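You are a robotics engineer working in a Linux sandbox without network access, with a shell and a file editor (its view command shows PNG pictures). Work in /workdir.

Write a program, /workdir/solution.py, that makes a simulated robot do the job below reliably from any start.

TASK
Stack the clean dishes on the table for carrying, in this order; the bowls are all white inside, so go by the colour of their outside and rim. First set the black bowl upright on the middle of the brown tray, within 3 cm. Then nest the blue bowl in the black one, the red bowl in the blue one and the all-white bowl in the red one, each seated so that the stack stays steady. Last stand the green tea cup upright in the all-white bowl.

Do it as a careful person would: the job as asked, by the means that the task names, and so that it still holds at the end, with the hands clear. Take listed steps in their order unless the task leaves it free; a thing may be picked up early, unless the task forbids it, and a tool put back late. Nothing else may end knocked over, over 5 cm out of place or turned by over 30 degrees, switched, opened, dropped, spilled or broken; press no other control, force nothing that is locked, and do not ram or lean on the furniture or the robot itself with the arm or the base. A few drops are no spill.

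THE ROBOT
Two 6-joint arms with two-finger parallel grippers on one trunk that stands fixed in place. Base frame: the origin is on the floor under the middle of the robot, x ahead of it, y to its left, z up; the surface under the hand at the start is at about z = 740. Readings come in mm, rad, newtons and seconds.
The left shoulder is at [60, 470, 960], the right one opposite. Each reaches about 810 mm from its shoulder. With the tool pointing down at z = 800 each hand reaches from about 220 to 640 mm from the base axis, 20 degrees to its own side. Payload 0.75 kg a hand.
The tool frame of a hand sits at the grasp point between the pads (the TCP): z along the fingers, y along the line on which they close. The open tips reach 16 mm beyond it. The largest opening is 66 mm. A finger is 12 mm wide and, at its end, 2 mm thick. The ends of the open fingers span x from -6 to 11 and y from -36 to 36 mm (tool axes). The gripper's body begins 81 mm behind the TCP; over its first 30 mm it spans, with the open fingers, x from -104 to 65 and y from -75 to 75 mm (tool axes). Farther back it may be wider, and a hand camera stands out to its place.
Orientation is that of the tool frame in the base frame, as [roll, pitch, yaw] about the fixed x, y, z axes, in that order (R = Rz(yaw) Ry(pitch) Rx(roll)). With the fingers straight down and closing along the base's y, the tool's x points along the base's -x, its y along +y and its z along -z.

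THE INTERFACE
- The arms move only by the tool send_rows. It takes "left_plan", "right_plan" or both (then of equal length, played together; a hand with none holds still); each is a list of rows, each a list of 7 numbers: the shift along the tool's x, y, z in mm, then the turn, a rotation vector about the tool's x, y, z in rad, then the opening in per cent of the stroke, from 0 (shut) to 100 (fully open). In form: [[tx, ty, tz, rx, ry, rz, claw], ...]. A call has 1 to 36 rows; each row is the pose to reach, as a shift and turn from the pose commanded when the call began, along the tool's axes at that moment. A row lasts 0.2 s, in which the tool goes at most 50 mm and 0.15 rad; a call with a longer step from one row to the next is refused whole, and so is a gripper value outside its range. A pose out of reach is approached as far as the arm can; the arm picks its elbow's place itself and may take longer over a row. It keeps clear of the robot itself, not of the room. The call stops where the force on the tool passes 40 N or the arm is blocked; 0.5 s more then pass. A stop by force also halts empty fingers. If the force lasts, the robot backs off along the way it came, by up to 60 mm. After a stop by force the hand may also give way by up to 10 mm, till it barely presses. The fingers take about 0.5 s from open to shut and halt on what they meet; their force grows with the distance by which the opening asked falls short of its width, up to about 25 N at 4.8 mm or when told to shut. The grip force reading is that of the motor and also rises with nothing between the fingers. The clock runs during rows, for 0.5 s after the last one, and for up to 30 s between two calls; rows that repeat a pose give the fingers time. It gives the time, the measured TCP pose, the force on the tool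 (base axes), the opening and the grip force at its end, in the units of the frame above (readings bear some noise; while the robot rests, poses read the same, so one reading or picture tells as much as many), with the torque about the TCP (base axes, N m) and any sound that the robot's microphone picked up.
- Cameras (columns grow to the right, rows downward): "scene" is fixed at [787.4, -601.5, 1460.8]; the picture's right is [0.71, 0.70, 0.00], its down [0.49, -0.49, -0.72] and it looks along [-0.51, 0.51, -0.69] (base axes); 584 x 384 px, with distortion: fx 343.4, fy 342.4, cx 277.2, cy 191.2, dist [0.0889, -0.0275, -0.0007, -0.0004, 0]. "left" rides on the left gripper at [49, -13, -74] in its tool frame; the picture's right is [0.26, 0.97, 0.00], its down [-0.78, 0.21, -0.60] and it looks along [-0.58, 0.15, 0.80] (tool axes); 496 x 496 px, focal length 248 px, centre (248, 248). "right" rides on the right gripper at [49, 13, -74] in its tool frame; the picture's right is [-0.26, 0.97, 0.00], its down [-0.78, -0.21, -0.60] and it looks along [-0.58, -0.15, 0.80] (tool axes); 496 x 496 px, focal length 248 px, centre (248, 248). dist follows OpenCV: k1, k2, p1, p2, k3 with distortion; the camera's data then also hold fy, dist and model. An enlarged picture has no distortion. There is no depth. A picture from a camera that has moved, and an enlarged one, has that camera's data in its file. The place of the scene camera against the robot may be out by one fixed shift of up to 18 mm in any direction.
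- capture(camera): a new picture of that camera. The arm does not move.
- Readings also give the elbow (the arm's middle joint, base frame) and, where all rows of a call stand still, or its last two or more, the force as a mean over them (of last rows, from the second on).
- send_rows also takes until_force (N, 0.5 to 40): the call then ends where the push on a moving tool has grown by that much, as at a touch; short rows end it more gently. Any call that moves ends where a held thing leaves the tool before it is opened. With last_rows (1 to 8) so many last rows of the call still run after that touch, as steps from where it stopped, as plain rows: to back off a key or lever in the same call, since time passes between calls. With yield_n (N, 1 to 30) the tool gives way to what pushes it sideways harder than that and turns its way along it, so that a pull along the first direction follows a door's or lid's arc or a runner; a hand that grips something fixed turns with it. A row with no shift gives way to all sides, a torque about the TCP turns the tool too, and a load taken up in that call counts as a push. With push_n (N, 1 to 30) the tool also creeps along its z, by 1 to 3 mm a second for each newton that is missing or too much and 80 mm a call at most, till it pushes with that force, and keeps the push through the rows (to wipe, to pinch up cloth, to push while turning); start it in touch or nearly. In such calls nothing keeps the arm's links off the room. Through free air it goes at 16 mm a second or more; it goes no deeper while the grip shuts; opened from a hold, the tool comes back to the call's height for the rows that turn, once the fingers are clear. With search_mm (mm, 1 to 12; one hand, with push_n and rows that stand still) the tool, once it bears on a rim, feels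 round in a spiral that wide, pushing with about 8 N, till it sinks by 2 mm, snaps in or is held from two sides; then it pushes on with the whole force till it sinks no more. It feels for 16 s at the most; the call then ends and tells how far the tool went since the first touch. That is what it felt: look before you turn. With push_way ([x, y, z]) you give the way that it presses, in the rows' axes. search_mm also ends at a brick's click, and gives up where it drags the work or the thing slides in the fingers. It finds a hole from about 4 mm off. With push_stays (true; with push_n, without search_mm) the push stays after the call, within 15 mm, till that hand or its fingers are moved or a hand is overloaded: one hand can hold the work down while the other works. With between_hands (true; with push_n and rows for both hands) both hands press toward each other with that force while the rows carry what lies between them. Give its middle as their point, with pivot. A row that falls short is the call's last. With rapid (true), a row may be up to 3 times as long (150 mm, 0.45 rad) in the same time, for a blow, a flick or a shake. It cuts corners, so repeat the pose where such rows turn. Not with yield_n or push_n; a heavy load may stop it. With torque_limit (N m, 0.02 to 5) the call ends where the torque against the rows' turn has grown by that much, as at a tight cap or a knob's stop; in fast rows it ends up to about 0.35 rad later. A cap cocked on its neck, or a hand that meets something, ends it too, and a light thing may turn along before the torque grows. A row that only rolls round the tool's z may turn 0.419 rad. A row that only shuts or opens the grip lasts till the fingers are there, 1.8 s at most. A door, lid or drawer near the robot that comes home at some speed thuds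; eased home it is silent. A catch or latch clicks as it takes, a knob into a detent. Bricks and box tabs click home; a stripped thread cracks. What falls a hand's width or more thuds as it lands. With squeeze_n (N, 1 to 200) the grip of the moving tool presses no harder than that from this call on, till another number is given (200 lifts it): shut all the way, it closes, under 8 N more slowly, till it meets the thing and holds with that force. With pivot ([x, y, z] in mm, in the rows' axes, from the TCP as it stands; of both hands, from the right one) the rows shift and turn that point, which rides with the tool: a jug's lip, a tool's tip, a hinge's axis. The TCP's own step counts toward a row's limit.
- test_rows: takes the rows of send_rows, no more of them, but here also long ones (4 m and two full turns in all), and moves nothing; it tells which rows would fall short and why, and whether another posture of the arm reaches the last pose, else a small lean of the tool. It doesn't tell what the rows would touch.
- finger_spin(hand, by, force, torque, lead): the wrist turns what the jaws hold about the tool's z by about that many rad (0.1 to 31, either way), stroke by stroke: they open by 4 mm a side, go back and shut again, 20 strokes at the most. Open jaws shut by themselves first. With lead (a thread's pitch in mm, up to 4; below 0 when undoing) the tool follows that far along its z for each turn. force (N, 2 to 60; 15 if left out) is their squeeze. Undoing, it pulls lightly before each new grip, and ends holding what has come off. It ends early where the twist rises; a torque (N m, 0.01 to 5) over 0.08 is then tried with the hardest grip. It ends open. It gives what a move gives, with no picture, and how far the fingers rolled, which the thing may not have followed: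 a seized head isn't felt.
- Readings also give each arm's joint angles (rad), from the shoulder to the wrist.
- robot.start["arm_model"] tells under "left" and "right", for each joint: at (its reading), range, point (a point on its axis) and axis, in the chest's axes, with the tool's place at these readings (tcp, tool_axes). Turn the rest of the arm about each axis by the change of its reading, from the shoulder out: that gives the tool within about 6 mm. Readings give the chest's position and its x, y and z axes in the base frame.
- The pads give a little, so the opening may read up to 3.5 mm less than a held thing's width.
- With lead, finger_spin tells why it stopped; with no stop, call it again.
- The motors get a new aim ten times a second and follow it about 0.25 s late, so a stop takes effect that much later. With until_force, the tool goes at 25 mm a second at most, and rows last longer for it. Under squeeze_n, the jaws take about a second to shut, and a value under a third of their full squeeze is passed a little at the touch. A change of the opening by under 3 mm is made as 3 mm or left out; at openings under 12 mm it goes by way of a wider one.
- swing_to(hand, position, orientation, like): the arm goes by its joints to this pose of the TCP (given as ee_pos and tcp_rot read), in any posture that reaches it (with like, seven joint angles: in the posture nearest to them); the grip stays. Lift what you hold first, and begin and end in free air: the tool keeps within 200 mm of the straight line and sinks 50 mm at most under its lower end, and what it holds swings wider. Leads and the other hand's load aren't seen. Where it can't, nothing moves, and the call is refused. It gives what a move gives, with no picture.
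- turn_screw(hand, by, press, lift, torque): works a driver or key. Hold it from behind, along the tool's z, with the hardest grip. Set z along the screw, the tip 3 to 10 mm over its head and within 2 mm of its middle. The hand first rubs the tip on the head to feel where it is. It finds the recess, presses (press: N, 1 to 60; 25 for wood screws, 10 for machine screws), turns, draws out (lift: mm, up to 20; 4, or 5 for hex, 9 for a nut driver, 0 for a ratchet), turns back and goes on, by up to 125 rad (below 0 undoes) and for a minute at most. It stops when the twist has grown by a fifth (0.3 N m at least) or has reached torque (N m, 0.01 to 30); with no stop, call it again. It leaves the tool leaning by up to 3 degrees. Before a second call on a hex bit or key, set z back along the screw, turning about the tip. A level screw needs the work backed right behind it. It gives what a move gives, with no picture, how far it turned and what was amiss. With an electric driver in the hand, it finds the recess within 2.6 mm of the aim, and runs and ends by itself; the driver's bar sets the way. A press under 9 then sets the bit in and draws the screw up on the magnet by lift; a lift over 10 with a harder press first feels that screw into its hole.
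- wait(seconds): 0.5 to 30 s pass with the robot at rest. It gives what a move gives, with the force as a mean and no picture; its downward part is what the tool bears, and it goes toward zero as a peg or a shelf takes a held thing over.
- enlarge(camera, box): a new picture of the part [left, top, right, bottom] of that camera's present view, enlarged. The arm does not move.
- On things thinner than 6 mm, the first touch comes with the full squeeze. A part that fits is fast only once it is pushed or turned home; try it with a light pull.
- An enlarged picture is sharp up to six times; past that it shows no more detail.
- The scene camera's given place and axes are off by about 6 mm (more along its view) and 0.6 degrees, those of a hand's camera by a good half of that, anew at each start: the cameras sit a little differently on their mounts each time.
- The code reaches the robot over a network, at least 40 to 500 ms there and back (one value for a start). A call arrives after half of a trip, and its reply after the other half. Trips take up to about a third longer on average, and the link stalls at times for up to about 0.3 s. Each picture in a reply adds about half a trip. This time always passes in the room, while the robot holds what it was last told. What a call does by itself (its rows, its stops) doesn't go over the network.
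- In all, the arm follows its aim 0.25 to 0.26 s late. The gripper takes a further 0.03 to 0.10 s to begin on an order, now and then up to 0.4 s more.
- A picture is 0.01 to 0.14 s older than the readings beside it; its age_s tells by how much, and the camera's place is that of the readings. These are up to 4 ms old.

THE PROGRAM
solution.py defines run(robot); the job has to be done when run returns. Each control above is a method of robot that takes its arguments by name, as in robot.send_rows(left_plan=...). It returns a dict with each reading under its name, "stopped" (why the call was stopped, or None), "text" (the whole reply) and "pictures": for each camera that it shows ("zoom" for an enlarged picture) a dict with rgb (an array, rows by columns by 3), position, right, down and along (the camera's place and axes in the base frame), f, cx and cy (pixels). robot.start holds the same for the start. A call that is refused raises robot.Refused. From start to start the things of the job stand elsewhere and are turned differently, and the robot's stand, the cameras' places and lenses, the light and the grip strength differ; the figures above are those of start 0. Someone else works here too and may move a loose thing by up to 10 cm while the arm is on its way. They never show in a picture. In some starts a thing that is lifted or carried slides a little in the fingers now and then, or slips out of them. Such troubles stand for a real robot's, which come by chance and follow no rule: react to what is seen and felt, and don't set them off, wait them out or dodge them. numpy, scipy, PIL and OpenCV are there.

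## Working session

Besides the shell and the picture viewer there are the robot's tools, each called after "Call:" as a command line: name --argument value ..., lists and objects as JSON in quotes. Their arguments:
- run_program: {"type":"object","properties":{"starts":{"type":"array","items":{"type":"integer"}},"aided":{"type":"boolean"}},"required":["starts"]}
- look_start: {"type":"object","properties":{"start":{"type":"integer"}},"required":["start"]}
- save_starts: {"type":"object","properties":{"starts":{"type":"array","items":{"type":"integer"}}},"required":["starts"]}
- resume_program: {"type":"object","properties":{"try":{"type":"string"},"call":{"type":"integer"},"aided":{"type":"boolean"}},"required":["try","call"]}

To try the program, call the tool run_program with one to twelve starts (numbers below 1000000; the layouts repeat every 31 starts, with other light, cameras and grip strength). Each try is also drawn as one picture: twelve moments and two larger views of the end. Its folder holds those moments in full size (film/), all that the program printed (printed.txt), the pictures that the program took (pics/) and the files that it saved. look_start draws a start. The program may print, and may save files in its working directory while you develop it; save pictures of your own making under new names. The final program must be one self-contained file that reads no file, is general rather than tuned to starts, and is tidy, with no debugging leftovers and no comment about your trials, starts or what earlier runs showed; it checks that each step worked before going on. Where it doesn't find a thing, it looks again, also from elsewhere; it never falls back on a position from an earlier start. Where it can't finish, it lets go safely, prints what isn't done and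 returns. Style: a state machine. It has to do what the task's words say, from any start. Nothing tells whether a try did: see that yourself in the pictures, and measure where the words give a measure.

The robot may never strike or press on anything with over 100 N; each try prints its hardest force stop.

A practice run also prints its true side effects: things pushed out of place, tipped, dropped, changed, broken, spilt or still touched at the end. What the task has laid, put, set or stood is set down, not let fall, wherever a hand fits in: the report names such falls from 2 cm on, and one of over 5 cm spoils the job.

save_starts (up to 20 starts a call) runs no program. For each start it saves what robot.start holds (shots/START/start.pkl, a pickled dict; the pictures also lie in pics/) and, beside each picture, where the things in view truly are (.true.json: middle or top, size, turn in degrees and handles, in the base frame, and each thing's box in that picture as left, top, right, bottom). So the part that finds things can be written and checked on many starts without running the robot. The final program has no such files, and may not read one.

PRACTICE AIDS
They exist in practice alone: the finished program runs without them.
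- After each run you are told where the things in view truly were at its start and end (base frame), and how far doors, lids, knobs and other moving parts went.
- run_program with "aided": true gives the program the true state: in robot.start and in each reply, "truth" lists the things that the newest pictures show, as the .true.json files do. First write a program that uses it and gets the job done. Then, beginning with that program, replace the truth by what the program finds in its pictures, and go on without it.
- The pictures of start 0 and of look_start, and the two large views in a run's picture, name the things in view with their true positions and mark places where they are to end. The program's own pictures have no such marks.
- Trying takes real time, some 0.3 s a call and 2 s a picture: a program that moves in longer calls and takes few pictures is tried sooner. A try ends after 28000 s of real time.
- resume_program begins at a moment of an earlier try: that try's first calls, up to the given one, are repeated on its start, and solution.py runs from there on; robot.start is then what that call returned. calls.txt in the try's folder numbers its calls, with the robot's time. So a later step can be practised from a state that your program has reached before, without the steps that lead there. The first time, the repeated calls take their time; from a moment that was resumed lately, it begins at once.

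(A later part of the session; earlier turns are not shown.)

```bash
cd /workdir && cat src/e_grip.py
```

```text
# ---------------------------------------------------------------- gripping

TIP = np.array([4.5, 0.0, 16.0])      # between the fingertips, in the tool frame
NESTED_BITE = 8.5                     # on a bowl that sits in another
STANDOFF = 130.0                      # how far back from a grip the hand first looks
CARRY_ROOM = 28.0                     # between a carried dish and what it passes
ARM_ROOM = 30.0                       # between the two arms
FREE_HEIGHT = 915.0                   # of an empty hand, above all that stands on the table
PARK = np.array([110.0, 210.0, 1010.0])
DECK_FRONT, DECK_TOP = 175.0, 835.0   # the deck on which the arms stand

# Balls (x, y, z, radius in the tool frame) that cover the half-open fingers and the gripper.
HAND_BALLS = np.array(
    [[4.5, s * y, z, r] for s in (-1, 1) for y, z, r in ((17, 13, 6), (19, -4, 10), (23, -28, 15), (28, -55, 21))]
    + [[x, y, -96, 15] for x in (-25, 25) for y in (-62, -30, 0, 30, 62)]
    + [[x, y, -96, 15] for x in (-91, -60, 52) for y in (-22, 22)] + [[49, 0, -74, 22], [0, 0, -165, 50]], float)


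@dataclass(frozen=True)
class Grip:
    """A pinch of a rim: where round the dish, which way the hand faces, its pitch about the closing line, how deep."""
    azimuth: float
    facing: int
    pitch: float
    bite: float

    def pose(self, dish, rim, back=0.0):
        """The tool's pose on that rim, or so far back from it along the fingers."""
        out = heading(self.azimuth)
        down = -out * np.sin(dish.lean) - UP * np.cos(dish.lean)
        closing = self.facing * (UP * np.sin(dish.lean) - out * np.cos(dish.lean))
        rot = turn(closing * self.pitch) @ np.c_[np.cross(closing, down), closing, down]
        half = (self.bite - 4 * abs(np.sin(self.pitch))) / 2
        tip = out * 0.975 * (dish.inner + dish.outer) / 2 + half * (down + rot[:, 2] / np.cos(self.pitch))
        return Pose(rim.centre, turn_onto(UP, rim.normal)) @ Pose(tip - rot @ (TIP + back * UP), rot)


def fingers_down(point, ahead):
    """The pose at this point with the fingers straight down and the camera looking ahead."""
    return Pose(point, np.c_[-ahead, np.cross(UP, ahead), -UP])


def park_posture(arm):
    """Over the robot's own deck, out of the cameras' way."""
    point = PARK * [1, arm.mirror, 1]
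    return arm.posture(fingers_down(point, heading(azimuth_of(point - arm.shoulder))))


def circling_postures(arm, point, sides):
    """Postures in which this hand's camera sees a point, from those of so many sides that it can reach."""
    azimuths = azimuth_of(arm.shoulder - point) + (np.arange(sides) - (sides - 1) / 2) * 2 * np.pi / sides
    postures = []
    for out in map(heading, azimuths):
        ways = (arm.posture(fingers_down(at_height(point + distance * out, FREE_HEIGHT + 30), -out)) for distance in (170, 110))
        postures += [joints for joints in ways if joints is not None][:1]
    return postures


def watch_postures(arm, point):
    """Postures, the best first, in which this hand's camera sees a point ahead of its open fingers."""
    between_fingers = turn_onto(unit(np.array([-0.24, 0.11 * arm.mirror, 0.96])), UP)
    postures = []
    for elevation, swerve in ((0.72, 0.0), (0.9, 0.0), (0.72, 0.45), (1.1, 0.0), (0.9, -0.35)):
        back = heading(azimuth_of(arm.shoulder - point) - arm.mirror * swerve)
        sight = -back * np.cos(elevation) - UP * np.sin(elevation)
        across = unit(np.cross(UP, sight))
        rot = np.c_[np.cross(across, sight), across, sight] @ between_fingers
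        ways = (arm.posture(Pose(point - distance * sight - rot @ (HAND_CAMERA * [1, arm.mirror, 1]), rot))
                for distance in (360, 320, 285))
        postures += [joints for joints in ways if joints is not None][:1]
    return postures


def lift_height(rim):
    """How far a dish is first raised; one that lies tilted needs more to come free."""
    return 22 + 50 * np.sin(rim.tilt) * (rim.tilt > LEVEL)


def clearance(pose, obstacles):
    """The least room between the hand at this pose and the obstacles, the table or the robot's deck."""
    balls = HAND_BALLS[:, :3] @ pose.rot.T + pose.pos
    sides = [(balls[:, 0] - DECK_FRONT, balls[:, 2] - DECK_TOP), (0 * balls[:, 0], balls[:, 2] - TABLE_Z - 6)]
    sides += [(np.linalg.norm((balls - o.top)[:, :2], axis=1) - o.radius, balls[:, 2] - o.top[2]) for o in obstacles]
    beside, above = np.moveaxis(np.array(sides), 1, 0)
    room = np.where((beside > 0) & (above > 0), np.hypot(beside, above), np.maximum(beside, above))
    return float(np.min(room - HAND_BALLS[:, 3]))


def crowding(grip, dish, rim, obstacles):
    """How cramped the hand is on its way to that grip; infinite where it doesn't fit."""
    others = [o for o in obstacles if apart(o.top, rim.centre) > 40]
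    room = min(clearance(grip.pose(dish, rim, back), others) for back in (0, 30, 60, STANDOFF))
    # Things that no camera has shown can only stand beyond the dish.
    unseen = max(0.0, np.cos(grip.azimuth)) * np.clip((rim.centre[0] - 380) / 100, 0, 2)
    return max(0.0, 32 - room) / 8 + unseen if room > 6 else np.inf


def strain(arm, poses):
    """How awkward it is for the arm to pass these poses; infinite where it can't."""
    postures = []
    for pose in poses:
        joints = arm.posture(pose)
        if joints is None or (postures and np.abs(joints - postures[-1]).max() > 1.5):
            return np.inf
        postures.append(joints)
    _, shoulder, elbow, forearm, wrist, roll = np.transpose(postures)
    excess = [4 * (0.9 - elbow), 3 * (elbow - 2.3), 3 * (0.7 - wrist), 8 * (shoulder - 0.95),
              2 * (np.abs(roll) - 2.4), np.abs(forearm) - 0.7]
    return float(np.maximum(excess, 0).sum(0).mean())


def leave_cost(arm, grip, dish, target, obstacles):
    cost = 0.8 * abs(grip.azimuth - azimuth_of(arm.shoulder - target.centre)) + crowding(grip, dish, target, obstacles)
    if cost == np.inf:
        return cost
    return cost + 1.5 * strain(arm, [grip.pose(dish, target.shifted(height * UP)) for height in (0, 70)])


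def easiest_leave(arm, grip, dish, target, obstacles):
    """That grip, turned round the dish so that it is left at target most easily, and the cost of this."""
    azimuths = azimuth_of(arm.shoulder - target.centre) + np.radians(np.arange(-75, 76, 25))
    grips = (replace(grip, azimuth=azimuth) for azimuth in azimuths)
    return min(((grip, leave_cost(arm, grip, dish, target, obstacles)) for grip in grips), key=lambda pair: pair[1])


def take_cost(arm, grip, dish, source, obstacles, tried):
    repeats = sum(g.facing == grip.facing and abs(wrapped(g.azimuth - grip.azimuth)) < 0.3 for g in tried)
    low_side = heading(grip.azimuth) @ source.normal + np.sin(source.tilt)
    cost = (0.15 * abs(grip.azimuth - azimuth_of(arm.shoulder - source.centre)) + 0.7 * repeats + 3 * low_side
            + crowding(grip, dish, source, obstacles))
    if cost == np.inf:
        return cost
    pose = grip.pose(dish, source)
    return cost + strain(arm, [grip.pose(dish, source, STANDOFF), pose, pose.shifted(lift_height(source) * UP)])


def easiest_take(arm, grip, dish, source, obstacles, tried):
    """That grip, turned round the dish so that it is taken most easily; grips that were tried count as harder."""
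    azimuths = azimuth_of(arm.shoulder - source.centre) + np.radians(np.arange(-150, 181, 30))
    grips = (replace(grip, azimuth=azimuth) for azimuth in azimuths)
    return min(((grip, take_cost(arm, grip, dish, source, obstacles, tried)) for grip in grips), key=lambda pair: pair[1])


@dataclass
class Plan:
    arm: Arm
    take: Grip
    leave: Grip
    cost: float

    def way(self, dish, source, target):
        """Postures that the arm passes from here on, roughly."""
        poses = [] if self.arm.holds else [self.take.pose(dish, source, back) for back in (STANDOFF, 0)]
        poses += [self.leave.pose(dish, target.shifted(height * UP)) for height in (100, 0)]
        stops = [self.arm.joints] + [self.arm.posture_near(pose) for pose in poses]
        return np.vstack([np.linspace(a, b, 7) for a, b in zip(stops, stops[1:])])


def best_plan(arms, dish, source, target, obstacles, tried=()):
    """The easiest way for an arm to take the dish at source and leave it at target; else None."""
    nested = not dish.is_cup and any(apart(o.top, source.centre) < 40 for o in obstacles)
    best = None
    for pitch, arm, side in product((0.0, 0.25, -0.25, 0.5, -0.5, 0.75, -0.75), arms, (1, -1)):
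        if best is not None and best.cost < 4 * abs(pitch):
            break
        grip = Grip(0.0, side * arm.mirror, pitch, NESTED_BITE if nested else dish.bite)
        leave, leaving = easiest_leave(arm, grip, dish, target, obstacles)
        if leaving == np.inf:
            continue
        take, taking = easiest_take(arm, grip, dish, source, obstacles, tried)
        plan = Plan(arm, take, leave, taking + leaving + 4 * abs(pitch))
        if plan.cost < (np.inf if best is None else best.cost - 0.05):
            if arm.room(plan.way(dish, source, target), park_posture(arm.other), loaded=True) > ARM_ROOM:
                best = plan
    return best


def carry_height(dish, point, obstacles):
    """The height of the rim at which a dish safely passes over this point."""
    tops = [o.top[2] - max(0.0, apart(o.top, point) - o.radius - dish.outer - CARRY_ROOM) for o in obstacles]
    return max(tops + [TABLE_Z + TRAY_HEIGHT]) + CARRY_ROOM + dish.height


def carry_path(arm, dish, held, upright, joints, obstacles):
    """Poses that take a held dish, no higher than need be, to where it is in that posture.

    A dish that is upright is kept so; one that was taken lying turns upright on the way.
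    """
    start, end = arm.forward(arm.joints)[0], arm.forward(joints)[0]
    swing = (joints[0] - arm.joints[0]) * arm.axes[0]
    lying = held.through(arm.pose).tilt > 2 * LEVEL
    rows = max(length(end.pos - start.pos) / 22, np.abs(joints - arm.joints).max() / 0.08)
    poses, height = [arm.pose], 0.0
    for share in np.r_[0, eased(rows)]:
        pose = arm.forward(arm.joints + share * (joints - arm.joints))[0] @ start.inverse() @ arm.pose
        rim = held.through(pose)
        height = max(height, carry_height(dish, rim.centre, obstacles))
        if lying:
            level = Rim(at_height(rim.centre, height + 40 * np.sin(rim.tilt)), rim.normal)
        else:
            level = Rim(at_height(rim.centre, height), turn((share - 1) * swing) @ upright)
        steps = (32, 0.1) if share else (12, 0.05)
        poses += path_between(poses[-1], arm.drawn_in(rim.onto(level) @ pose), *steps)
    return poses[1:]


def free_spots(dish, near, tray, homes, obstacles):
    """Rims for this dish, the nearest first, at free places on the table: amid those where dishes have stood."""
    places = list(homes) + [place for a, b in combinations(homes, 2) for place in np.linspace(a, b, 5)[1:-1]]
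    spots = []
    for place in sorted(places, key=lambda place: apart(place, near)):
        beside = np.abs((place - tray.centre) @ turn(tray.yaw * UP))[:2] - TRAY_HALF
        room = min([length(np.maximum(beside, 0)) + 15] + [apart(o.top, place) - o.radius for o in obstacles])
        if room > dish.outer + CARRY_ROOM:
            spots.append(Rim(at_height(place, TABLE_Z + dish.height), UP))
    return spots
```

```bash
cd /workdir && head -c 29000 src/f_job.py
```

```text
# ---------------------------------------------------------------- the job

MOST_SETBACKS = 20
OFF_MIDDLE = 21.0      # a stack that stands farther from the tray's middle is built anew
SEARCH_SPOTS = [np.array([x, y, 800.0]) for x in (540, 330) for y in (110, -110, 330, -330)]


class Job:
    """The state machine.  Each state is a method that gives the next state, or None at the end."""

    def __init__(self, robot):
        self.robot = robot
        self.scene = SceneCamera(robot)
        self.arms = []
        self.arms += [Arm(robot, name, self.arms) for name in ("left", "right")]
        self.tray = None
        self.cans = []
        self.homes = {}          # where each dish was first seen on the table
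        self.loose = {}          # rims of the dishes that aren't stacked, as last seen or lost
        self.stack = []          # rims of the stacked dishes, from the bottom up
        self.tried = []          # grips that were chosen for the present dish
        self.setbacks = 0
        self.failure = None      # why the job was given up
        self.plan = None
        self.source = None       # the dish's rim as the working hand saw it before lifting it
        self.held = None         # that rim in the working hand's tool frame
        self.target = None       # where the working hand is to bring that rim
        self.watcher = None      # the camera that watches the setting down, if any
        self.goal = None         # the target as that camera sees it
        self.vantage = 0         # which of its postures a watching hand tries first

    def run(self):
        state = self.survey
        while state is not None:
            try:
                state = state()
            except (Stopped, self.robot.Refused) as trouble:
                state = self.setback(f"a move was stopped ({trouble})", self.recover)

    # ------------------------------------------------------------ what the states share

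    @property
    def dish(self):
        """The dish whose turn it is."""
        return ORDER[min(len(self.stack), len(ORDER) - 1)]

    @property
    def top(self):
        """The dish on top of the stack."""
        return ORDER[len(self.stack) - 1]

    @property
    def arm(self):
        return self.plan.arm

    @property
    def nesting(self):
        return self.watcher in self.arms

    def setback(self, reason, then, weight=1):
        """The state to go on with after something went wrong; too many setbacks lead step by step to the end."""
        self.setbacks += weight
        if self.setbacks <= MOST_SETBACKS:
            return then
        if self.failure is None:
            self.failure, self.setbacks = reason, MOST_SETBACKS + 1
        return (self.lay_aside, self.let_go, self.report)[min(self.setbacks - MOST_SETBACKS - 1, 2)]

    def obstacles(self):
        standing = [(dish, rim) for dish, rim in self.loose.items() if dish != self.dish] + list(zip(ORDER, self.stack))
        return self.cans + [Obstacle(rim.centre + dish.outer * np.sin(rim.tilt) * UP, dish.outer) for dish, rim in standing]

    def seat(self):
        """Where the present dish's rim belongs."""
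        if self.stack:
            return self.stack[-1].shifted(self.dish.seat * UP)
        return Rim(at_height(self.tray.centre, TABLE_Z + TRAY_FLOOR + self.dish.height), UP)

    def spots_near(self, point):
        return free_spots(self.dish, point, self.tray, list(self.homes.values()), self.obstacles())

    def in_hand(self):
        """The held dish's rim, as the working hand has it."""
        return self.held.through(self.arm.pose)

    def push(self, rim):
        """Count the present dish as stacked."""
        self.loose.pop(self.dish, None)
        self.stack.append(rim)
        self.tried, self.vantage = [], 0

    def pop(self):
        """Count the stack's top dish as loose again."""
        top = self.top
        self.loose[top] = self.stack.pop()
        self.tried = []

    def shift_stack(self, point):
        self.stack = [Rim(at_height(point, rim.centre[2]), UP) for rim in self.stack]

    def park(self, *arms):
        """Park these arms, first the one that has the most room for it."""
        for arm in sorted(arms, key=lambda arm: -arm.room(np.linspace(arm.joints, park_posture(arm), 8)[1:])):
            arm.swing(park_posture(arm), FULL_OPENING)

    def draw_back(self):
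        """Take the empty hand back along its fingers, and up."""
        arm = self.arm
        arm.move(arm.drawn_in(arm.pose @ Pose(-30 * UP, np.eye(3))), step=6)
        arm.move(arm.drawn_in(arm.pose.shifted(max(50, FREE_HEIGHT + 10 - arm.pose.pos[2]) * UP)), FULL_OPENING)

    def renew_tray(self):
        """Look for the tray in the scene camera's last picture; gives how far it has moved."""
        known, found = self.tray, self.scene.find_tray()
        if found is None or (known is not None and apart(found.centre, known.centre) < 6):
            return np.zeros(3)
        self.tray = found
        return found.centre - (known or found).centre

    def stack_fault(self):
        """What the scene camera's last picture shows to be wrong with the stack, if anything."""
        known = self.stack[-1]
        rim = find_rim(self.scene.zoom(known.centre, 160), self.top, known, 110, 40)
        if rim is None:
            return None
        if rim.tilt > LEVEL or abs(rim.centre[2] - known.centre[2]) > 20:
            return f"the {self.top.name} isn't seated"
        self.shift_stack(rim.centre)
        return "the stack is off the tray's middle" if apart(rim.centre, self.tray.centre) > OFF_MIDDLE else None

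    def viewpoints(self, doubtful):
        """Bring the cameras to one view after another; gives each camera and the point at which it looks.

        Once the caller has noted a doubtful sighting, the hands look at that.
        """
        likely = [at_height(self.loose[self.dish].centre, 800)] if self.dish in self.loose else []
        if likely and self.stack and apart(likely[0], self.stack[-1].centre) < 200:
            likely.insert(0, self.seat().centre)
        for spot in likely + SEARCH_SPOTS:
            if not doubtful:
                yield self.scene, spot
        likely = [rim.centre for rim in doubtful[:1]] or likely
        for spot, sides in [(spot, 7) for spot in likely] + [(spot, 3) for spot in SEARCH_SPOTS]:
            for arm in sorted(self.arms, key=lambda arm: apart(arm.shoulder, spot))[:1 + (sides > 3)]:
                for joints in circling_postures(arm, spot, sides):
                    if arm.room(np.linspace(arm.joints, joints, 7)) > ARM_ROOM:
                        arm.swing(joints, FULL_OPENING)
                        yield arm, spot
                self.park(arm)

    def adopt(self, plan, target, watcher):
        self.plan, self.target, self.watcher = plan, target, watcher
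        self.tried.append(plan.take)
        self.goal = None if self.nesting else target
        return self.watch if self.nesting else self.reach

    def find_stack(self, postures):
        """The stack's top rim, as the watching hand sees it from one of these postures; else None."""
        known = self.stack[-1]
        for _ in postures:
            self.watcher.swing(postures[self.vantage % len(postures)], FULL_OPENING)
            for rough in chain(rims_near(self.watcher.look(), self.top, known, 140, 0.1, 0.5, 45), [known]):
                rim = find_rim(self.watcher.zoom(rough.centre, 100), self.top, rough, 40, 40, 0.1, 0.6)
                if rim is not None:
                    return rim
            self.vantage += 1
        return None

    def feel_dish(self):
        """Renew the dish's place in the hand from the hand's own camera."""
        if not self.arm.holds:
            raise Stopped("the dish has left the fingers")
        rim = follow_rim(self.arm.look(), self.dish, self.in_hand(), 20, 0.22)
        if rim is not None:
            self.held = rim.through(self.arm.pose.inverse())

    def sight(self, reach):
        """Renew the target from how the watching camera sees the held dish; tells whether it does."""
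        if self.watcher is None:
            return False
        expected = self.in_hand().through(self.target.onto(self.goal))
        view = self.watcher.zoom(expected.centre, self.dish.outer + reach + 10)
        rim = follow_rim(view, self.dish, expected, reach, 0.4)
        if rim is None:
            return False
        if self.watcher is self.scene:
            # From so far off, the size of a half-hidden rim tells its height less well than the arm does.
            rim = Rim(view.onto(rim.centre, expected.centre[2]), rim.normal)
        self.target = self.goal.through(rim.onto(self.in_hand()))
        return True

    # ------------------------------------------------------------ finding and choosing

    def survey(self):
        """Find the tray and the loose dishes with the scene camera, and see that the stack is in order."""
        self.park(*self.arms)
        self.scene.look()
        found = self.scene.level(self.scene.find_dishes(ORDER[len(self.stack):]))
        self.loose.update(found)
        self.homes = {dish: rim.centre for dish, rim in found.items()} | self.homes
        self.renew_tray()
        fault = self.stack and self.stack_fault()
        if fault:
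            self.pop()
            return self.setback(fault, self.survey)
        if len(self.stack) == len(ORDER):
            return self.report
        if CUP in found or CUP not in self.loose:
            self.cans = green_cans(self.scene.whole, found.get(CUP))
        return self.choose if self.tray and self.dish in found else self.search

    def search(self):
        """Look closely for a dish that may have fallen: round where it last was, then all over the table."""
        found, doubtful = None, []
        for eye, spot in self.viewpoints(doubtful):
            eye.look()
            self.tray = self.tray or eye.find_tray()
            if found is None:
                rims = lying_rims(eye.zoom(spot, 175), self.dish, spot, 140)
                borne_out = [rim for rim in rims if any(angle_between(rim.normal, d.normal) < 0.2 for d in doubtful)]
                found = rims[0] if len(rims) == 1 else next(iter(borne_out), None)
                doubtful += rims
            if found is not None and self.tray is not None:
                self.loose[self.dish] = found
                self.park(*self.arms)
                return self.choose
        return self.setback(f"the {self.dish.name if self.tray else 'tray'} isn't to be seen", self.survey, 11)

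    def choose(self):
        """Choose the hand and its grips.  A dish that can't go straight to its seat goes to a free place first."""
        dish, source, seat, obstacles = self.dish, self.loose[self.dish], self.seat(), self.obstacles()
        rebuilding = apart(seat.centre, self.tray.centre) > OFF_MIDDLE
        above, aside, tilt = source.offset_from(seat)
        near_enough = 8 if self.stack else min(12 + 3 * len(self.tried), OFF_MIDDLE - 3)
        if not rebuilding and abs(above) < 12 and tilt < 0.07 and length(aside) < near_enough:
            self.push(Rim(source.centre, UP))
            return self.survey
        plan = None if rebuilding else best_plan(self.arms, dish, source, seat, obstacles, self.tried)
        if plan is not None:
            return self.adopt(plan, seat, plan.arm.other if self.stack else self.scene)
        for spot in self.spots_near(source.centre):
            if best_plan(self.arms, dish, spot, seat, obstacles) is not None:
                plan = best_plan(self.arms, dish, source, spot, obstacles, self.tried)
                if plan is not None:
                    return self.adopt(plan, spot, None)
        return self.setback(f"no hand can carry the {dish.name}", self.survey, 7)

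    def watch(self):
        """Let the other hand find the stack's top rim: before the dish is taken, unless something is in the way."""
        source, known = self.loose[self.dish], self.stack[-1]
        way = self.plan.way(self.dish, source, self.target)
        postures = [joints for joints in watch_postures(self.watcher, known.centre + 15 * UP)
                    if self.arm.room(way, joints, loaded=True) > ARM_ROOM]
        if not self.arm.holds and (not postures or apart(source.centre, known.centre) < 135):
            return self.reach
        rim = self.find_stack(postures)
        if rim is None:
            if self.arm.holds:
                return self.setback("the stack isn't to be seen", self.lay_aside, 3)
            self.pop()
            return self.setback("the stack isn't to be seen", self.survey, 3)
        if apart(rim.centre, known.centre) > 45:
            self.shift_stack(rim.centre)
        self.goal = rim.shifted(self.dish.seat * rim.normal)
        self.target = Rim(at_height(rim.centre, self.seat().centre[2]), UP)
        return self.carry if self.arm.holds else self.reach

    # ------------------------------------------------------------ taking

    def reach(self):
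        """Bring the hand before the dish and find the dish with the hand's camera."""
        expected = self.loose[self.dish]
        standoff = self.plan.take.pose(self.dish, expected, STANDOFF)
        short = max(FREE_HEIGHT - standoff.pos[2], 0)
        self.arm.swing(self.arm.posture_near(standoff.shifted(short * UP)), FULL_OPENING)
        if short > 30:
            self.arm.move(standoff)
        self.source = follow_rim(self.arm.look(), self.dish, expected, 45, 0.45)
        if self.source is None:
            return self.setback(f"the {self.dish.name} isn't where it was seen", self.recover)
        return self.straddle

    def straddle(self):
        """Bring the fingers to both sides of the rim, looking again after each move; back out if they tip the dish."""
        arm, dish, grip = self.arm, self.dish, self.plan.take
        back = 30
        for attempt in range(8):
            arm.move(grip.pose(dish, self.source, back), dish.opening)
            rim = follow_rim(arm.look(), dish, self.source, 15, 0.4 if back else 0.25)
            if rim is None:
                break
            if not back and angle_between(rim.normal, self.source.normal) > 0.07:
                back = 30
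                continue
            self.source = rim if back else Rim(rim.centre, self.source.normal)
            along, across, deeper = (arm.pose.inverse() @ grip.pose(dish, rim)).pos
            miss = max(abs(along) / 4, abs(across) / 3, abs(deeper + 0.3) / dish.leeway)
            if not back and miss < 1 + attempt / 4:
                return self.pinch
            if abs(across) < 9:
                back = 0
        return self.setback(f"the fingers don't get round the {dish.name}'s rim", self.recover)

    def pinch(self):
        self.held = self.source.through(self.arm.pose.inverse())
        self.arm.set_fingers(0)
        if 2.5 < self.arm.gap < (12 if self.dish.is_cup else 8):
            return self.lift
        self.arm.set_fingers(self.dish.opening)
        return self.setback(f"the fingers missed the {self.dish.name}'s rim", self.recover)

    def lift(self):
        """Lift the dish a little and see that it comes along."""
        self.arm.move(self.arm.pose.shifted(lift_height(self.source) * UP), step=8)
        self.feel_dish()
        if self.watcher is self.scene:
            self.target = self.goal.shifted((self.source.centre - self.loose[self.dish].centre) * [1, 1, 0])
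        return self.carry

    # ------------------------------------------------------------ bringing

    def carry(self):
        """Carry the dish to above its target."""
        arm, dish, obstacles = self.arm, self.dish, self.obstacles()
        over = Rim(at_height(self.target.centre, carry_height(dish, self.target.centre, obstacles)), UP)
        joints = arm.posture_near(self.plan.leave.pose(dish, over))
        swing = azimuth_of(over.centre - arm.shoulder) - azimuth_of(self.source.centre - arm.shoulder)
        upright = self.source.normal if self.source.tilt < LEVEL else UP
        self.target = Rim(self.target.centre, turn(swing * UP) @ upright)
        arm.glide(carry_path(arm, dish, self.held, self.target.normal, joints, obstacles))
        self.feel_dish()
        return self.aim

    def aim(self):
        """See that the tray or the stack still is where it was, and how the dish stands to it."""
        if self.watcher is self.scene:
            self.scene.look()
            moved = self.renew_tray()
            self.goal, self.target = self.goal.shifted(moved), self.target.shifted(moved)
            self.sight(70)
        elif self.nesting:
            if self.goal is None:
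                return self.step_aside
            rim = self.goal.shifted(-self.dish.seat * self.goal.normal)
            if not still_there(self.watcher.zoom(rim.centre, 100), self.top, rim):
                return self.setback("the stack isn't where it was seen", self.step_aside)
            if not self.sight(60):
                self.vantage += 1
                return self.setback(f"the {self.dish.name} isn't to be seen over the stack", self.step_aside, 2)
        return self.lower

    def step_aside(self):
        """Take the dish out of the way, so that the other hand can see the stack."""
        self.arm.move(self.arm.pose.shifted([30, 125 * self.arm.mirror, 10]))
        return self.watch

    def lower(self):
        """Lower the dish to just above its target, in line with it."""
        for attempt in range(7):
            above, aside, tilt = self.in_hand().offset_from(self.target)
            leeway = 1 + max(attempt - 2, 0) / 3
            if above < 17 and length(aside) < 3.5 * leeway and tilt < 0.05 * leeway:
                return self.set_down
            height = above if length(aside) > 35 else 28 if length(aside) > 8 or above > 45 else 12
            self.arm.move(self.in_hand().onto(self.target.shifted(height * self.target.normal)) @ self.arm.pose, step=8)
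            if not self.arm.holds:
                raise Stopped("the dish has left the fingers")
            self.sight(25)
        return self.setback(f"the {self.dish.name} doesn't come in line", self.recover)

    def set_down(self):
        """Let the dish sink till it rests, take the pressure off, and see where it stands."""
        above = self.in_hand().offset_from(self.target)[0]
        beyond = 30 if not self.nesting else 6 if self.dish.is_cup else 0
        rests = self.arm.sink(max(above + beyond, 1))
        self.arm.relax()
        if self.nesting:
            self.sight(20)
            rests = self.in_hand().offset_from(self.target)[0] < 10
        elif rests:
            self.target = Rim(at_height(self.target.centre, self.in_hand().centre[2]), self.target.normal)
            if self.sight(25) and apart(self.in_hand().centre, self.target.centre) > 10:
                return self.setback(f"the {self.dish.name} is off the tray's middle", self.lower)
        return self.release if rests else self.setback(f"the {self.dish.name} doesn't come to rest", self.recover)

    def release(self):
        self.loose[self.dish] = self.in_hand()
        self.arm.set_fingers(20)
        self.draw_back()
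        self.park(self.arm)
        if self.failure:
            return self.finish
        return self.check if self.nesting else self.survey

    def check(self):
        """See that the dish sits level and deep in the bowl below it; else it is to be taken again."""
        dish = self.dish
        rim = find_rim(self.watcher.zoom(self.goal.centre, 115), dish, self.goal, 50, 50)
        if rim is not None:
            above, aside, tilt = rim.offset_from(self.goal)
            if -11 < above < (5 if dish.is_cup else 10) and length(aside) < 14 and tilt < 0.11:
                self.push(self.seat().shifted(above * UP))
                return self.survey
        return self.setback(f"the {dish.name} isn't seated", self.survey)

    # ------------------------------------------------------------ going wrong, and ending

    def recover(self):
        """Rise clear; then go on with the dish if it is still held, or else look for it anew."""
        if self.plan is None:
            return self.survey
        if self.arm.holds:
            self.arm.move(self.arm.pose.shifted(30 * UP), step=8)
            self.feel_dish()
            return self.carry
        if self.arm.opening == 0:
            self.loose[self.dish] = Rim(at_height(self.in_hand().centre, TABLE_Z + self.dish.height), UP)
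        if self.arm.pose.pos[2] < FREE_HEIGHT + 25:
            self.draw_back()
        return self.survey

    def lay_aside(self):
        """Carry a held dish that can't be stacked now to a free place on the table."""
        if self.plan is None or not self.arm.holds:
            return self.finish if self.failure else self.survey
        self.park(self.arm.other)
        for spot in self.spots_near(self.in_hand().centre):
            leave, cost = easiest_leave(self.arm, self.plan.leave, self.dish, spot, self.obstacles())
            if cost < np.inf:
                self.plan, self.target, self.watcher = replace(self.plan, leave=leave), spot, None
                return self.carry
        return self.let_go

    def let_go(self):
        """Set down on the spot what is still held."""
        if self.plan is not None and self.arm.holds:
            self.arm.sink(150)
            self.arm.relax()
            self.arm.set_fingers(20)
            self.draw_back()
        return self.finish if self.failure else self.survey

    def finish(self):
        self.park(*self.arms)
        return self.report

    def report(self):
        missing = ORDER[len(self.stack):]
        if missing:
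            print(f"Not done, as {self.failure}: " + ", ".join(dish.name for dish in missing) + " not stacked.")
        else:
            print("Done: the four bowls are nested on the tray and the cup stands in the top one.")
        return None


def run(robot):
    Job(robot).run()
```

```bash
cd /workdir && cat dev/lib.py dev/trace.py dev/mishap.py dev/build.sh; ls dev runs | head -150; cat dev/t1.py; cat dev/t19.py
```

```text
import sys, os
sys.path.insert(0,'/workdir/dev')
from geo import load
from mont import mont
from PIL import Image
import pickle, json, glob
for f in ('a_head','b_vision','c_look','d_arm','e_grip'):
    exec(compile(open(f'/workdir/src/{f}.py').read(),f,'exec'))
np.set_printoptions(precision=2, suppress=True, linewidth=200)
def draw(view,dish,rim,im=None,col=(0,255,0)):
    im=np.ascontiguousarray(view.rgb.astype(np.uint8)) if im is None else im
    for p in view.project(rim.centre+dish.edge*spokes(rim.normal,72)): cv2.circle(im,tuple(int(round(x)) for x in p),1,col,-1)
    return im
def picture(run,call):
    """the picture taken by that call number"""
    d=glob.glob(f'/workdir/runs/{run}')[0]
    calls=[int(l.split()[0]) for l in open(d+'/calls.txt') if l.split()[-1] in('capture','enlarge')]
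    names=sorted(n[:-4] for n in glob.glob(d+'/pics/*.png') if not os.path.basename(n).startswith('000_'))
    names.sort(key=lambda n:int(os.path.basename(n).split('_')[0]))
    return load(names[calls.index(call)])
def show(run,calls,cols=4,size=400):
    ims=[]
    for c in calls:
        im=picture(run,c)['rgb']; im=np.ascontiguousarray(cv2.resize(im,(size,size*im.shape[0]//im.shape[1]),interpolation=cv2.INTER_AREA)); cv2.putText(im,str(c),(4,18),0,.6,(0,255,0),2); ims.append(im)
    mont(ims,cols,'/workdir/dev/m.png')


np.set_printoptions(precision=1, suppress=True, linewidth=200)
def HOOK(job,log): pass
def run(robot):
    import time, sys
    L=open('trace.txt','w'); FL=open('forces.txt','w'); last={'n':0,'t':0,'truth':None}
    def log(*a): print(*a,file=L,flush=True)
    def deg(a): return round(float(np.degrees(a)),1)
    def brief(t): return f"{np.array(t['centre']).astype(int)}t{t['tilt']}y{t['yaw']:.0f}"
    class Tap:
        start=robot.start; Refused=robot.Refused
        def __getattr__(s,n):
            def f(**k):
                last['n']+=1; r=getattr(robot,n)(**k); last['t']=r.get('t',last['t'])
                if r.get('truth'): last['truth']=r['truth']
                if r.get('stopped'): log('   !! stopped',last['n'],r['stopped'],'|',r['text'][:0].replace('\n',' / '))
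                for key in r:
                    if 'sound' in key and r[key]: log('   !! sound',r[key])
                if n=='send_rows': last['F']={h:np.array(r[h+'_force']) for h in('left','right')}
                if n=='send_rows':
                    h=list(k)[0][:-5]; print(last['n'],h,*r[h+'_force'],*np.array(r[h+'_joint angles'])[JOINTS],r[h+'_finger_gap'],len(k[h+'_plan']),file=FL,flush=True)
                return r
            return f
    def true(p):
        if not last['truth']: return ''
        T=[t for t in last['truth'] if t['name'] in('rice bowl','tea cup') and apart(np.array(t['centre']),p)<80]
        return 'TRUE '+' '.join(brief(t) for t in sorted(T,key=lambda t:-t['centre'][2])[:2])
    g=globals()
    def traced(fr,view,dish,near,reach,*a,**k):
        r=fr(view,dish,near,reach,*a,**k); who=sys._getframe(2).f_code.co_name
        if who=='find_dishes' and r is None: return r
        x=''
        if r is not None and who=='straddle': x='togo %s'%(job.arm.pose.inverse()@job.plan.take.pose(dish,r)).pos
        if r is not None and who=='feel_dish': h=r.through(job.arm.pose.inverse()); x='gap %.1f bite %.1f %s %s'%(job.arm.gap,float((h.centre-TIP)@h.normal),h.centre,h.normal*57.3)
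        if r is not None and who in('sight','check'): a_,s_,t_=r.offset_from(job.goal); x='above %.1f aside %s tilt %.1f F %s'%(a_,s_[:2],deg(t_),last['F'][job.arm.name])
        log('   #%d %s %s'%(last['n'],who,dish.colour),'NONE' if r is None else '%s d%s n%.1f s%.2f'%(r.centre.round(),(r.centre-near.centre).round(),deg(angle_between(r.normal,UP)),r.seen),x,true((r or near).centre))
        return r
    for nm in('find_rim','follow_rim'): g[nm]=lambda *a,_f=g[nm],**k:traced(_f,*a,**k)
    lr=g['lying_rims']
    def lying(view,dish,point,reach):
        t0=time.time(); R=lr(view,dish,point,reach); log('   #%d lying %s at %s'%(last['n'],dish.colour,point.round()),['%s n%s s%.2f'%(r.centre.round(),(r.normal*100).round(),r.seen) for r in R],'%.1fs'%(time.time()-t0),true(R[0].centre if R else point)); return R
    g['lying_rims']=lying
    LG=open('lags.txt','w'); fo=Arm.follow
    def follow(a,way,opening=None,free=True):
        b=a.joints.copy(); fo(a,way,opening,free)
        print(last['n'],a.mirror,int(free),int(a.holds),*np.round(np.r_[b,way[-1],a.joints,a.command,way[-1]-way[max(len(way)-5,0)]],4),file=LG,flush=True)
    Arm.follow=follow
    job=Job(Tap()); HOOK(job,log); log('offsets',[a.camera_offset for a in job.arms])
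    sb=job.setback
    def setback(reason,then,weight=1): log('   SETBACK',reason); print('setback @%d %s: %s'%(last['n'],job.dish.colour if len(job.stack)<5 else '',reason[:150])); return sb(reason,then,weight)
    job.setback=setback
    def wrap(name):
        f=getattr(job,name)
        def w():
            log('%s #%d t%.0f'%(name.upper(),last['n'],last['t'])); r=f()
            if name=='choose' and job.plan: p=job.plan; log('   ',job.dish.colour if len(job.stack)<5 else '',p.arm.name,'az %.0f/%.0f f%d p%.2f c%.1f'%(deg(p.take.azimuth),deg(p.leave.azimuth),p.take.facing,p.take.pitch,p.cost),'tray',job.tray.centre,'cans',[c.top for c in job.cans],'shift',job.scene.shift)
            if name in('set_down','pinch'): log('   F',last['F'][job.arm.name],'gap',job.arm.gap,'z',job.arm.pose.pos[2])
            return r
        setattr(job,name,w)
    for name in 'step_aside survey search choose watch reach straddle pinch lift carry aim lower set_down release check recover lay_aside let_go finish report'.split(): wrap(name)
    job.run()
    if last['truth']: log('END',[t['name'][-4:]+brief(t) for t in last['truth']])

MODES={'green':'side'}
def HOOK(job,log):
    rng=np.random.default_rng(); done=set(); carry=job.carry; aim=job.aim
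    def side():
        arm,dish=job.arm,job.dish; own=job.in_hand()
        tilt=1.15 if dish.is_cup else 0.92
        c=own.centre+unit((np.array([480,job.tray.centre[1],0])-own.centre)*[1,1,0])*15
        for k in range(90):
            n=turn(tilt*heading(rng.uniform(0,7)))@UP
            low=Rim(at_height(c,TABLE_Z+(70 if dish.is_cup else 66)),n); P=[own.onto(r)@arm.pose for r in (Rim(low.centre+50*UP,unit(n+UP)),low.shifted(40*UP),low)]
            if strain(arm,[arm.pose]+P)<8 and clearance(P[-1],job.obstacles())>3: break
            if k>60: tilt*=.99
        else: log('   no mishap possible'); return False
        log('   MISHAP side',n)
        arm.move(arm.pose.shifted(45*UP))
        for p in P: arm.move(p)
        arm.set_fingers(42); job.draw_back(); arm.set_fingers(0); return True
    def c2():
        if MODES.get(job.dish.colour)=='side' and job.dish not in done:
            done.add(job.dish)
            if side(): raise Stopped('practice mishap')
        return carry()
    def a2():
        if MODES.get(job.dish.colour)=='drop' and job.dish not in done:
            done.add(job.dish); d=heading(rng.uniform(0,7))*rng.uniform(25,95); log('   MISHAP drop',d)
            job.arm.move(job.arm.pose.shifted(d)); job.arm.set_fingers(42); job.arm.set_fingers(0); raise Stopped('practice mishap')
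        return aim()
    job.carry=c2; job.aim=a2
cd /workdir; cat src/a_head.py src/b_vision.py src/c_look.py src/d_arm.py src/e_grip.py src/f_job.py "$@" > solution.py
dev:
build.sh
colours.pkl
cs0.pkl
cs1.pkl
exp1.py
fing.py
fric.py
geo.py
kin.py
lib.py
m.png
m0.png
m1.png
m2.png
mishap.py
mont.py
old_side.py
prof.py
samples.pkl
src_v1
t1.py
t10.py
t11.py
t12.py
t13.py
t14.py
t15.py
t16.py
t17.py
t18.py
t19.py
t2.py
t20.py
t21.py
t22.py
t23.py
t24.py
t25.py
t26.py
t27.py
t28.py
t3.py
t4.py
t5.py
t6.py
t7.py
t8.py
t9.py
trace.py
trays.pkl
ts.npy

runs:
002_start7
003_start7
004_start3
004_start7
005_start0
005_start1
005_start12
005_start13
005_start14
005_start15
005_start17
005_start2
005_start4
005_start5
005_start6
005_start8
006_start7
007_start7
008_start7
009_start7
010_start7
011_start0
011_start14
011_start3
011_start8
012_start0
012_start1
012_start19
012_start8
013_start10
013_start11
013_start12
013_start2
013_start4
013_start5
013_start6
013_start9
014_start33
014_start35
014_start38
014_start44
018_start35
018_start39
018_start72
018_start74
019_start108
019_start16
019_start18
019_start46
019_start63
019_start70
019_start81
019_start97
import sys,pickle,time,json
exec(open('src/a_head.py').read()+open('src/b_vision.py').read())
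np.set_printoptions(precision=2, suppress=True, linewidth=200)
C=[];S=[]
for s in [0,1,2,4,5,6,8,12,13,14,15,17]:
    st,Z=pickle.load(open(f'runs/005_start{s}/zooms.pkl','rb'))
    bowls=[BLACK,BLUE,RED,WHITE]; out=[]; P=[]
    for th,z in Z:
        v=View(z); c=np.array(th['centre']); c[2]=th['foot_top_z'][1]
        if 'tray' in th['name']:
            c=c+off; g=tray_guesses(v,c+[10,10,0],60); t,seen=fit_tray(v,g[0],6); out.append(f'tray {(t.centre-c).round(0)[:2]} {(np.degrees(t.yaw)-th["yaw"]+90)%180-90:.1f} {seen:.2f}'); continue
        d=bowls.pop(0) if 'bowl' in th['name'] else CUP
        if 'can' in th['name']: c=v.pos+(c-[0,0,20]-v.pos)*(v.pos[2]-815)/(v.pos[2]-842)
        rs=[fit_rim(v,d,g) for g in rim_guesses(v,d,Rim(c,UP),60,2)]; rs=[r for r in rs if r]
        if not rs: out.append(th['name']+' none'); continue
        r=max(rs,key=lambda r:r.seen)
        if 'can' in th['name']: out.append(f'can {r.seen:.2f}'); continue
        out.append(f'{d.colour} {np.degrees(angle_between(r.normal,UP)):.1f} {r.seen:.2f}')
        off=r.centre-c
        P.append((c-[0,0,.5],r.centre,v.pos,r.normal))
        if d is not CUP:
            b,o=rim_colours(v,d,r); C.append((d.colour,np.median(b,0),np.median(np.abs(b-o).max(1))))
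    print(s,' | '.join(out))
    P=np.array(P)
    f=least_squares(lambda x:np.r_[((P[:,1]-P[0,2])*x[6:,None]@turn(x[:3]).T+P[0,2]+x[3:6]-P[:,0]).ravel(),x[:3]*10],np.r_[np.zeros(6),np.ones(5)])
    S.append(np.r_[f.x[6:]*[d.edge for d in ORDER],np.abs(f.fun).max()])
print(np.array(S).mean(0),np.array(S).std(0))
for c in ('black','blue','red','white'):
    a=np.array([np.r_[b,o] for k,b,o in C if k==c]); print(c,a.min(0),a.max(0))

print('whole pictures')
for s in range(20):
    st=pickle.load(open(f'shots/{s}/start.pkl','rb')); v=View(st['pictures']['scene']); T=json.load(open(f'shots/{s}/pics/000_scene.true.json'))['things']
    t0=time.time(); o=[]
    def lab(c):
        k=min(T,key=lambda t:np.hypot(*(c-t['centre'])[:2])); e=np.hypot(*(c-k['centre'])[:2]); return (k['name'].split()[-1]+'%d'%e) if e<70 else '-'
    for d in (BLACK,CUP):
        z=TABLE_Z+d.height
        for g in rim_guesses(v,d,Rim(TABLE_MIDDLE+UP*d.height,UP),TABLE_REACH,8 if d is BLACK else 3):
            r=fit_rim(v,d,g,0.03); c=v.pos+(g.centre-v.pos)*(z-v.pos[2])/(g.centre-v.pos)[2]
            o.append(lab(c)+(':%.2f'%r.seen if r else ''))
        o.append('|')
    for g in tray_guesses(v,TABLE_MIDDLE+UP*20,400):
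        t,sc=fit_tray(v,g,12); o.append(lab(t.centre)+':%.2f'%sc)
    print(s,' '.join(o),'%.1fs'%(time.time()-t0))
from lib import *
n44=unit(np.array([-.49,.48,.73])); n33=unit(np.array([-.57,-.2,.8]))
cases=[('014_start44',c,Rim(np.array([315.,-69,856]),n44)) for c in (288,290,308,329,347,365,401)]+[('014_start44',310,Rim(np.array([312.,-52,874]),unit(np.array([-.52,.56,.64]))))]+[('014_start33',c,Rim(np.array([364.,-56,869]),n33)) for c in (289,295,318)]
ims=[]
for run,c,near in cases:
    v=View(picture(run,c)); im=None; print(run,c)
    rs=list(rims_near(v,WHITE,near,45,0.15,0.2,40))
    for r in rs:
        col=rim_colours(v,WHITE,r)
        print('   ',r.centre.round(),r.normal.round(2),round(r.seen,2),bowl_colour(v,WHITE,r),None if col is None else (len(col[0]),np.median(col[0],0),np.median(np.abs(col[0]-col[1]).max(1)).round(2)))
    r=most_seen(rs)
    im=draw(v,WHITE,near,col=(255,0,0))
    if r: im=draw(v,WHITE,r,im)
    ims.append(cv2.resize(im,(380,380*im.shape[0]//im.shape[1]),interpolation=cv2.INTER_AREA))
mont(ims,4,'m.png')
```

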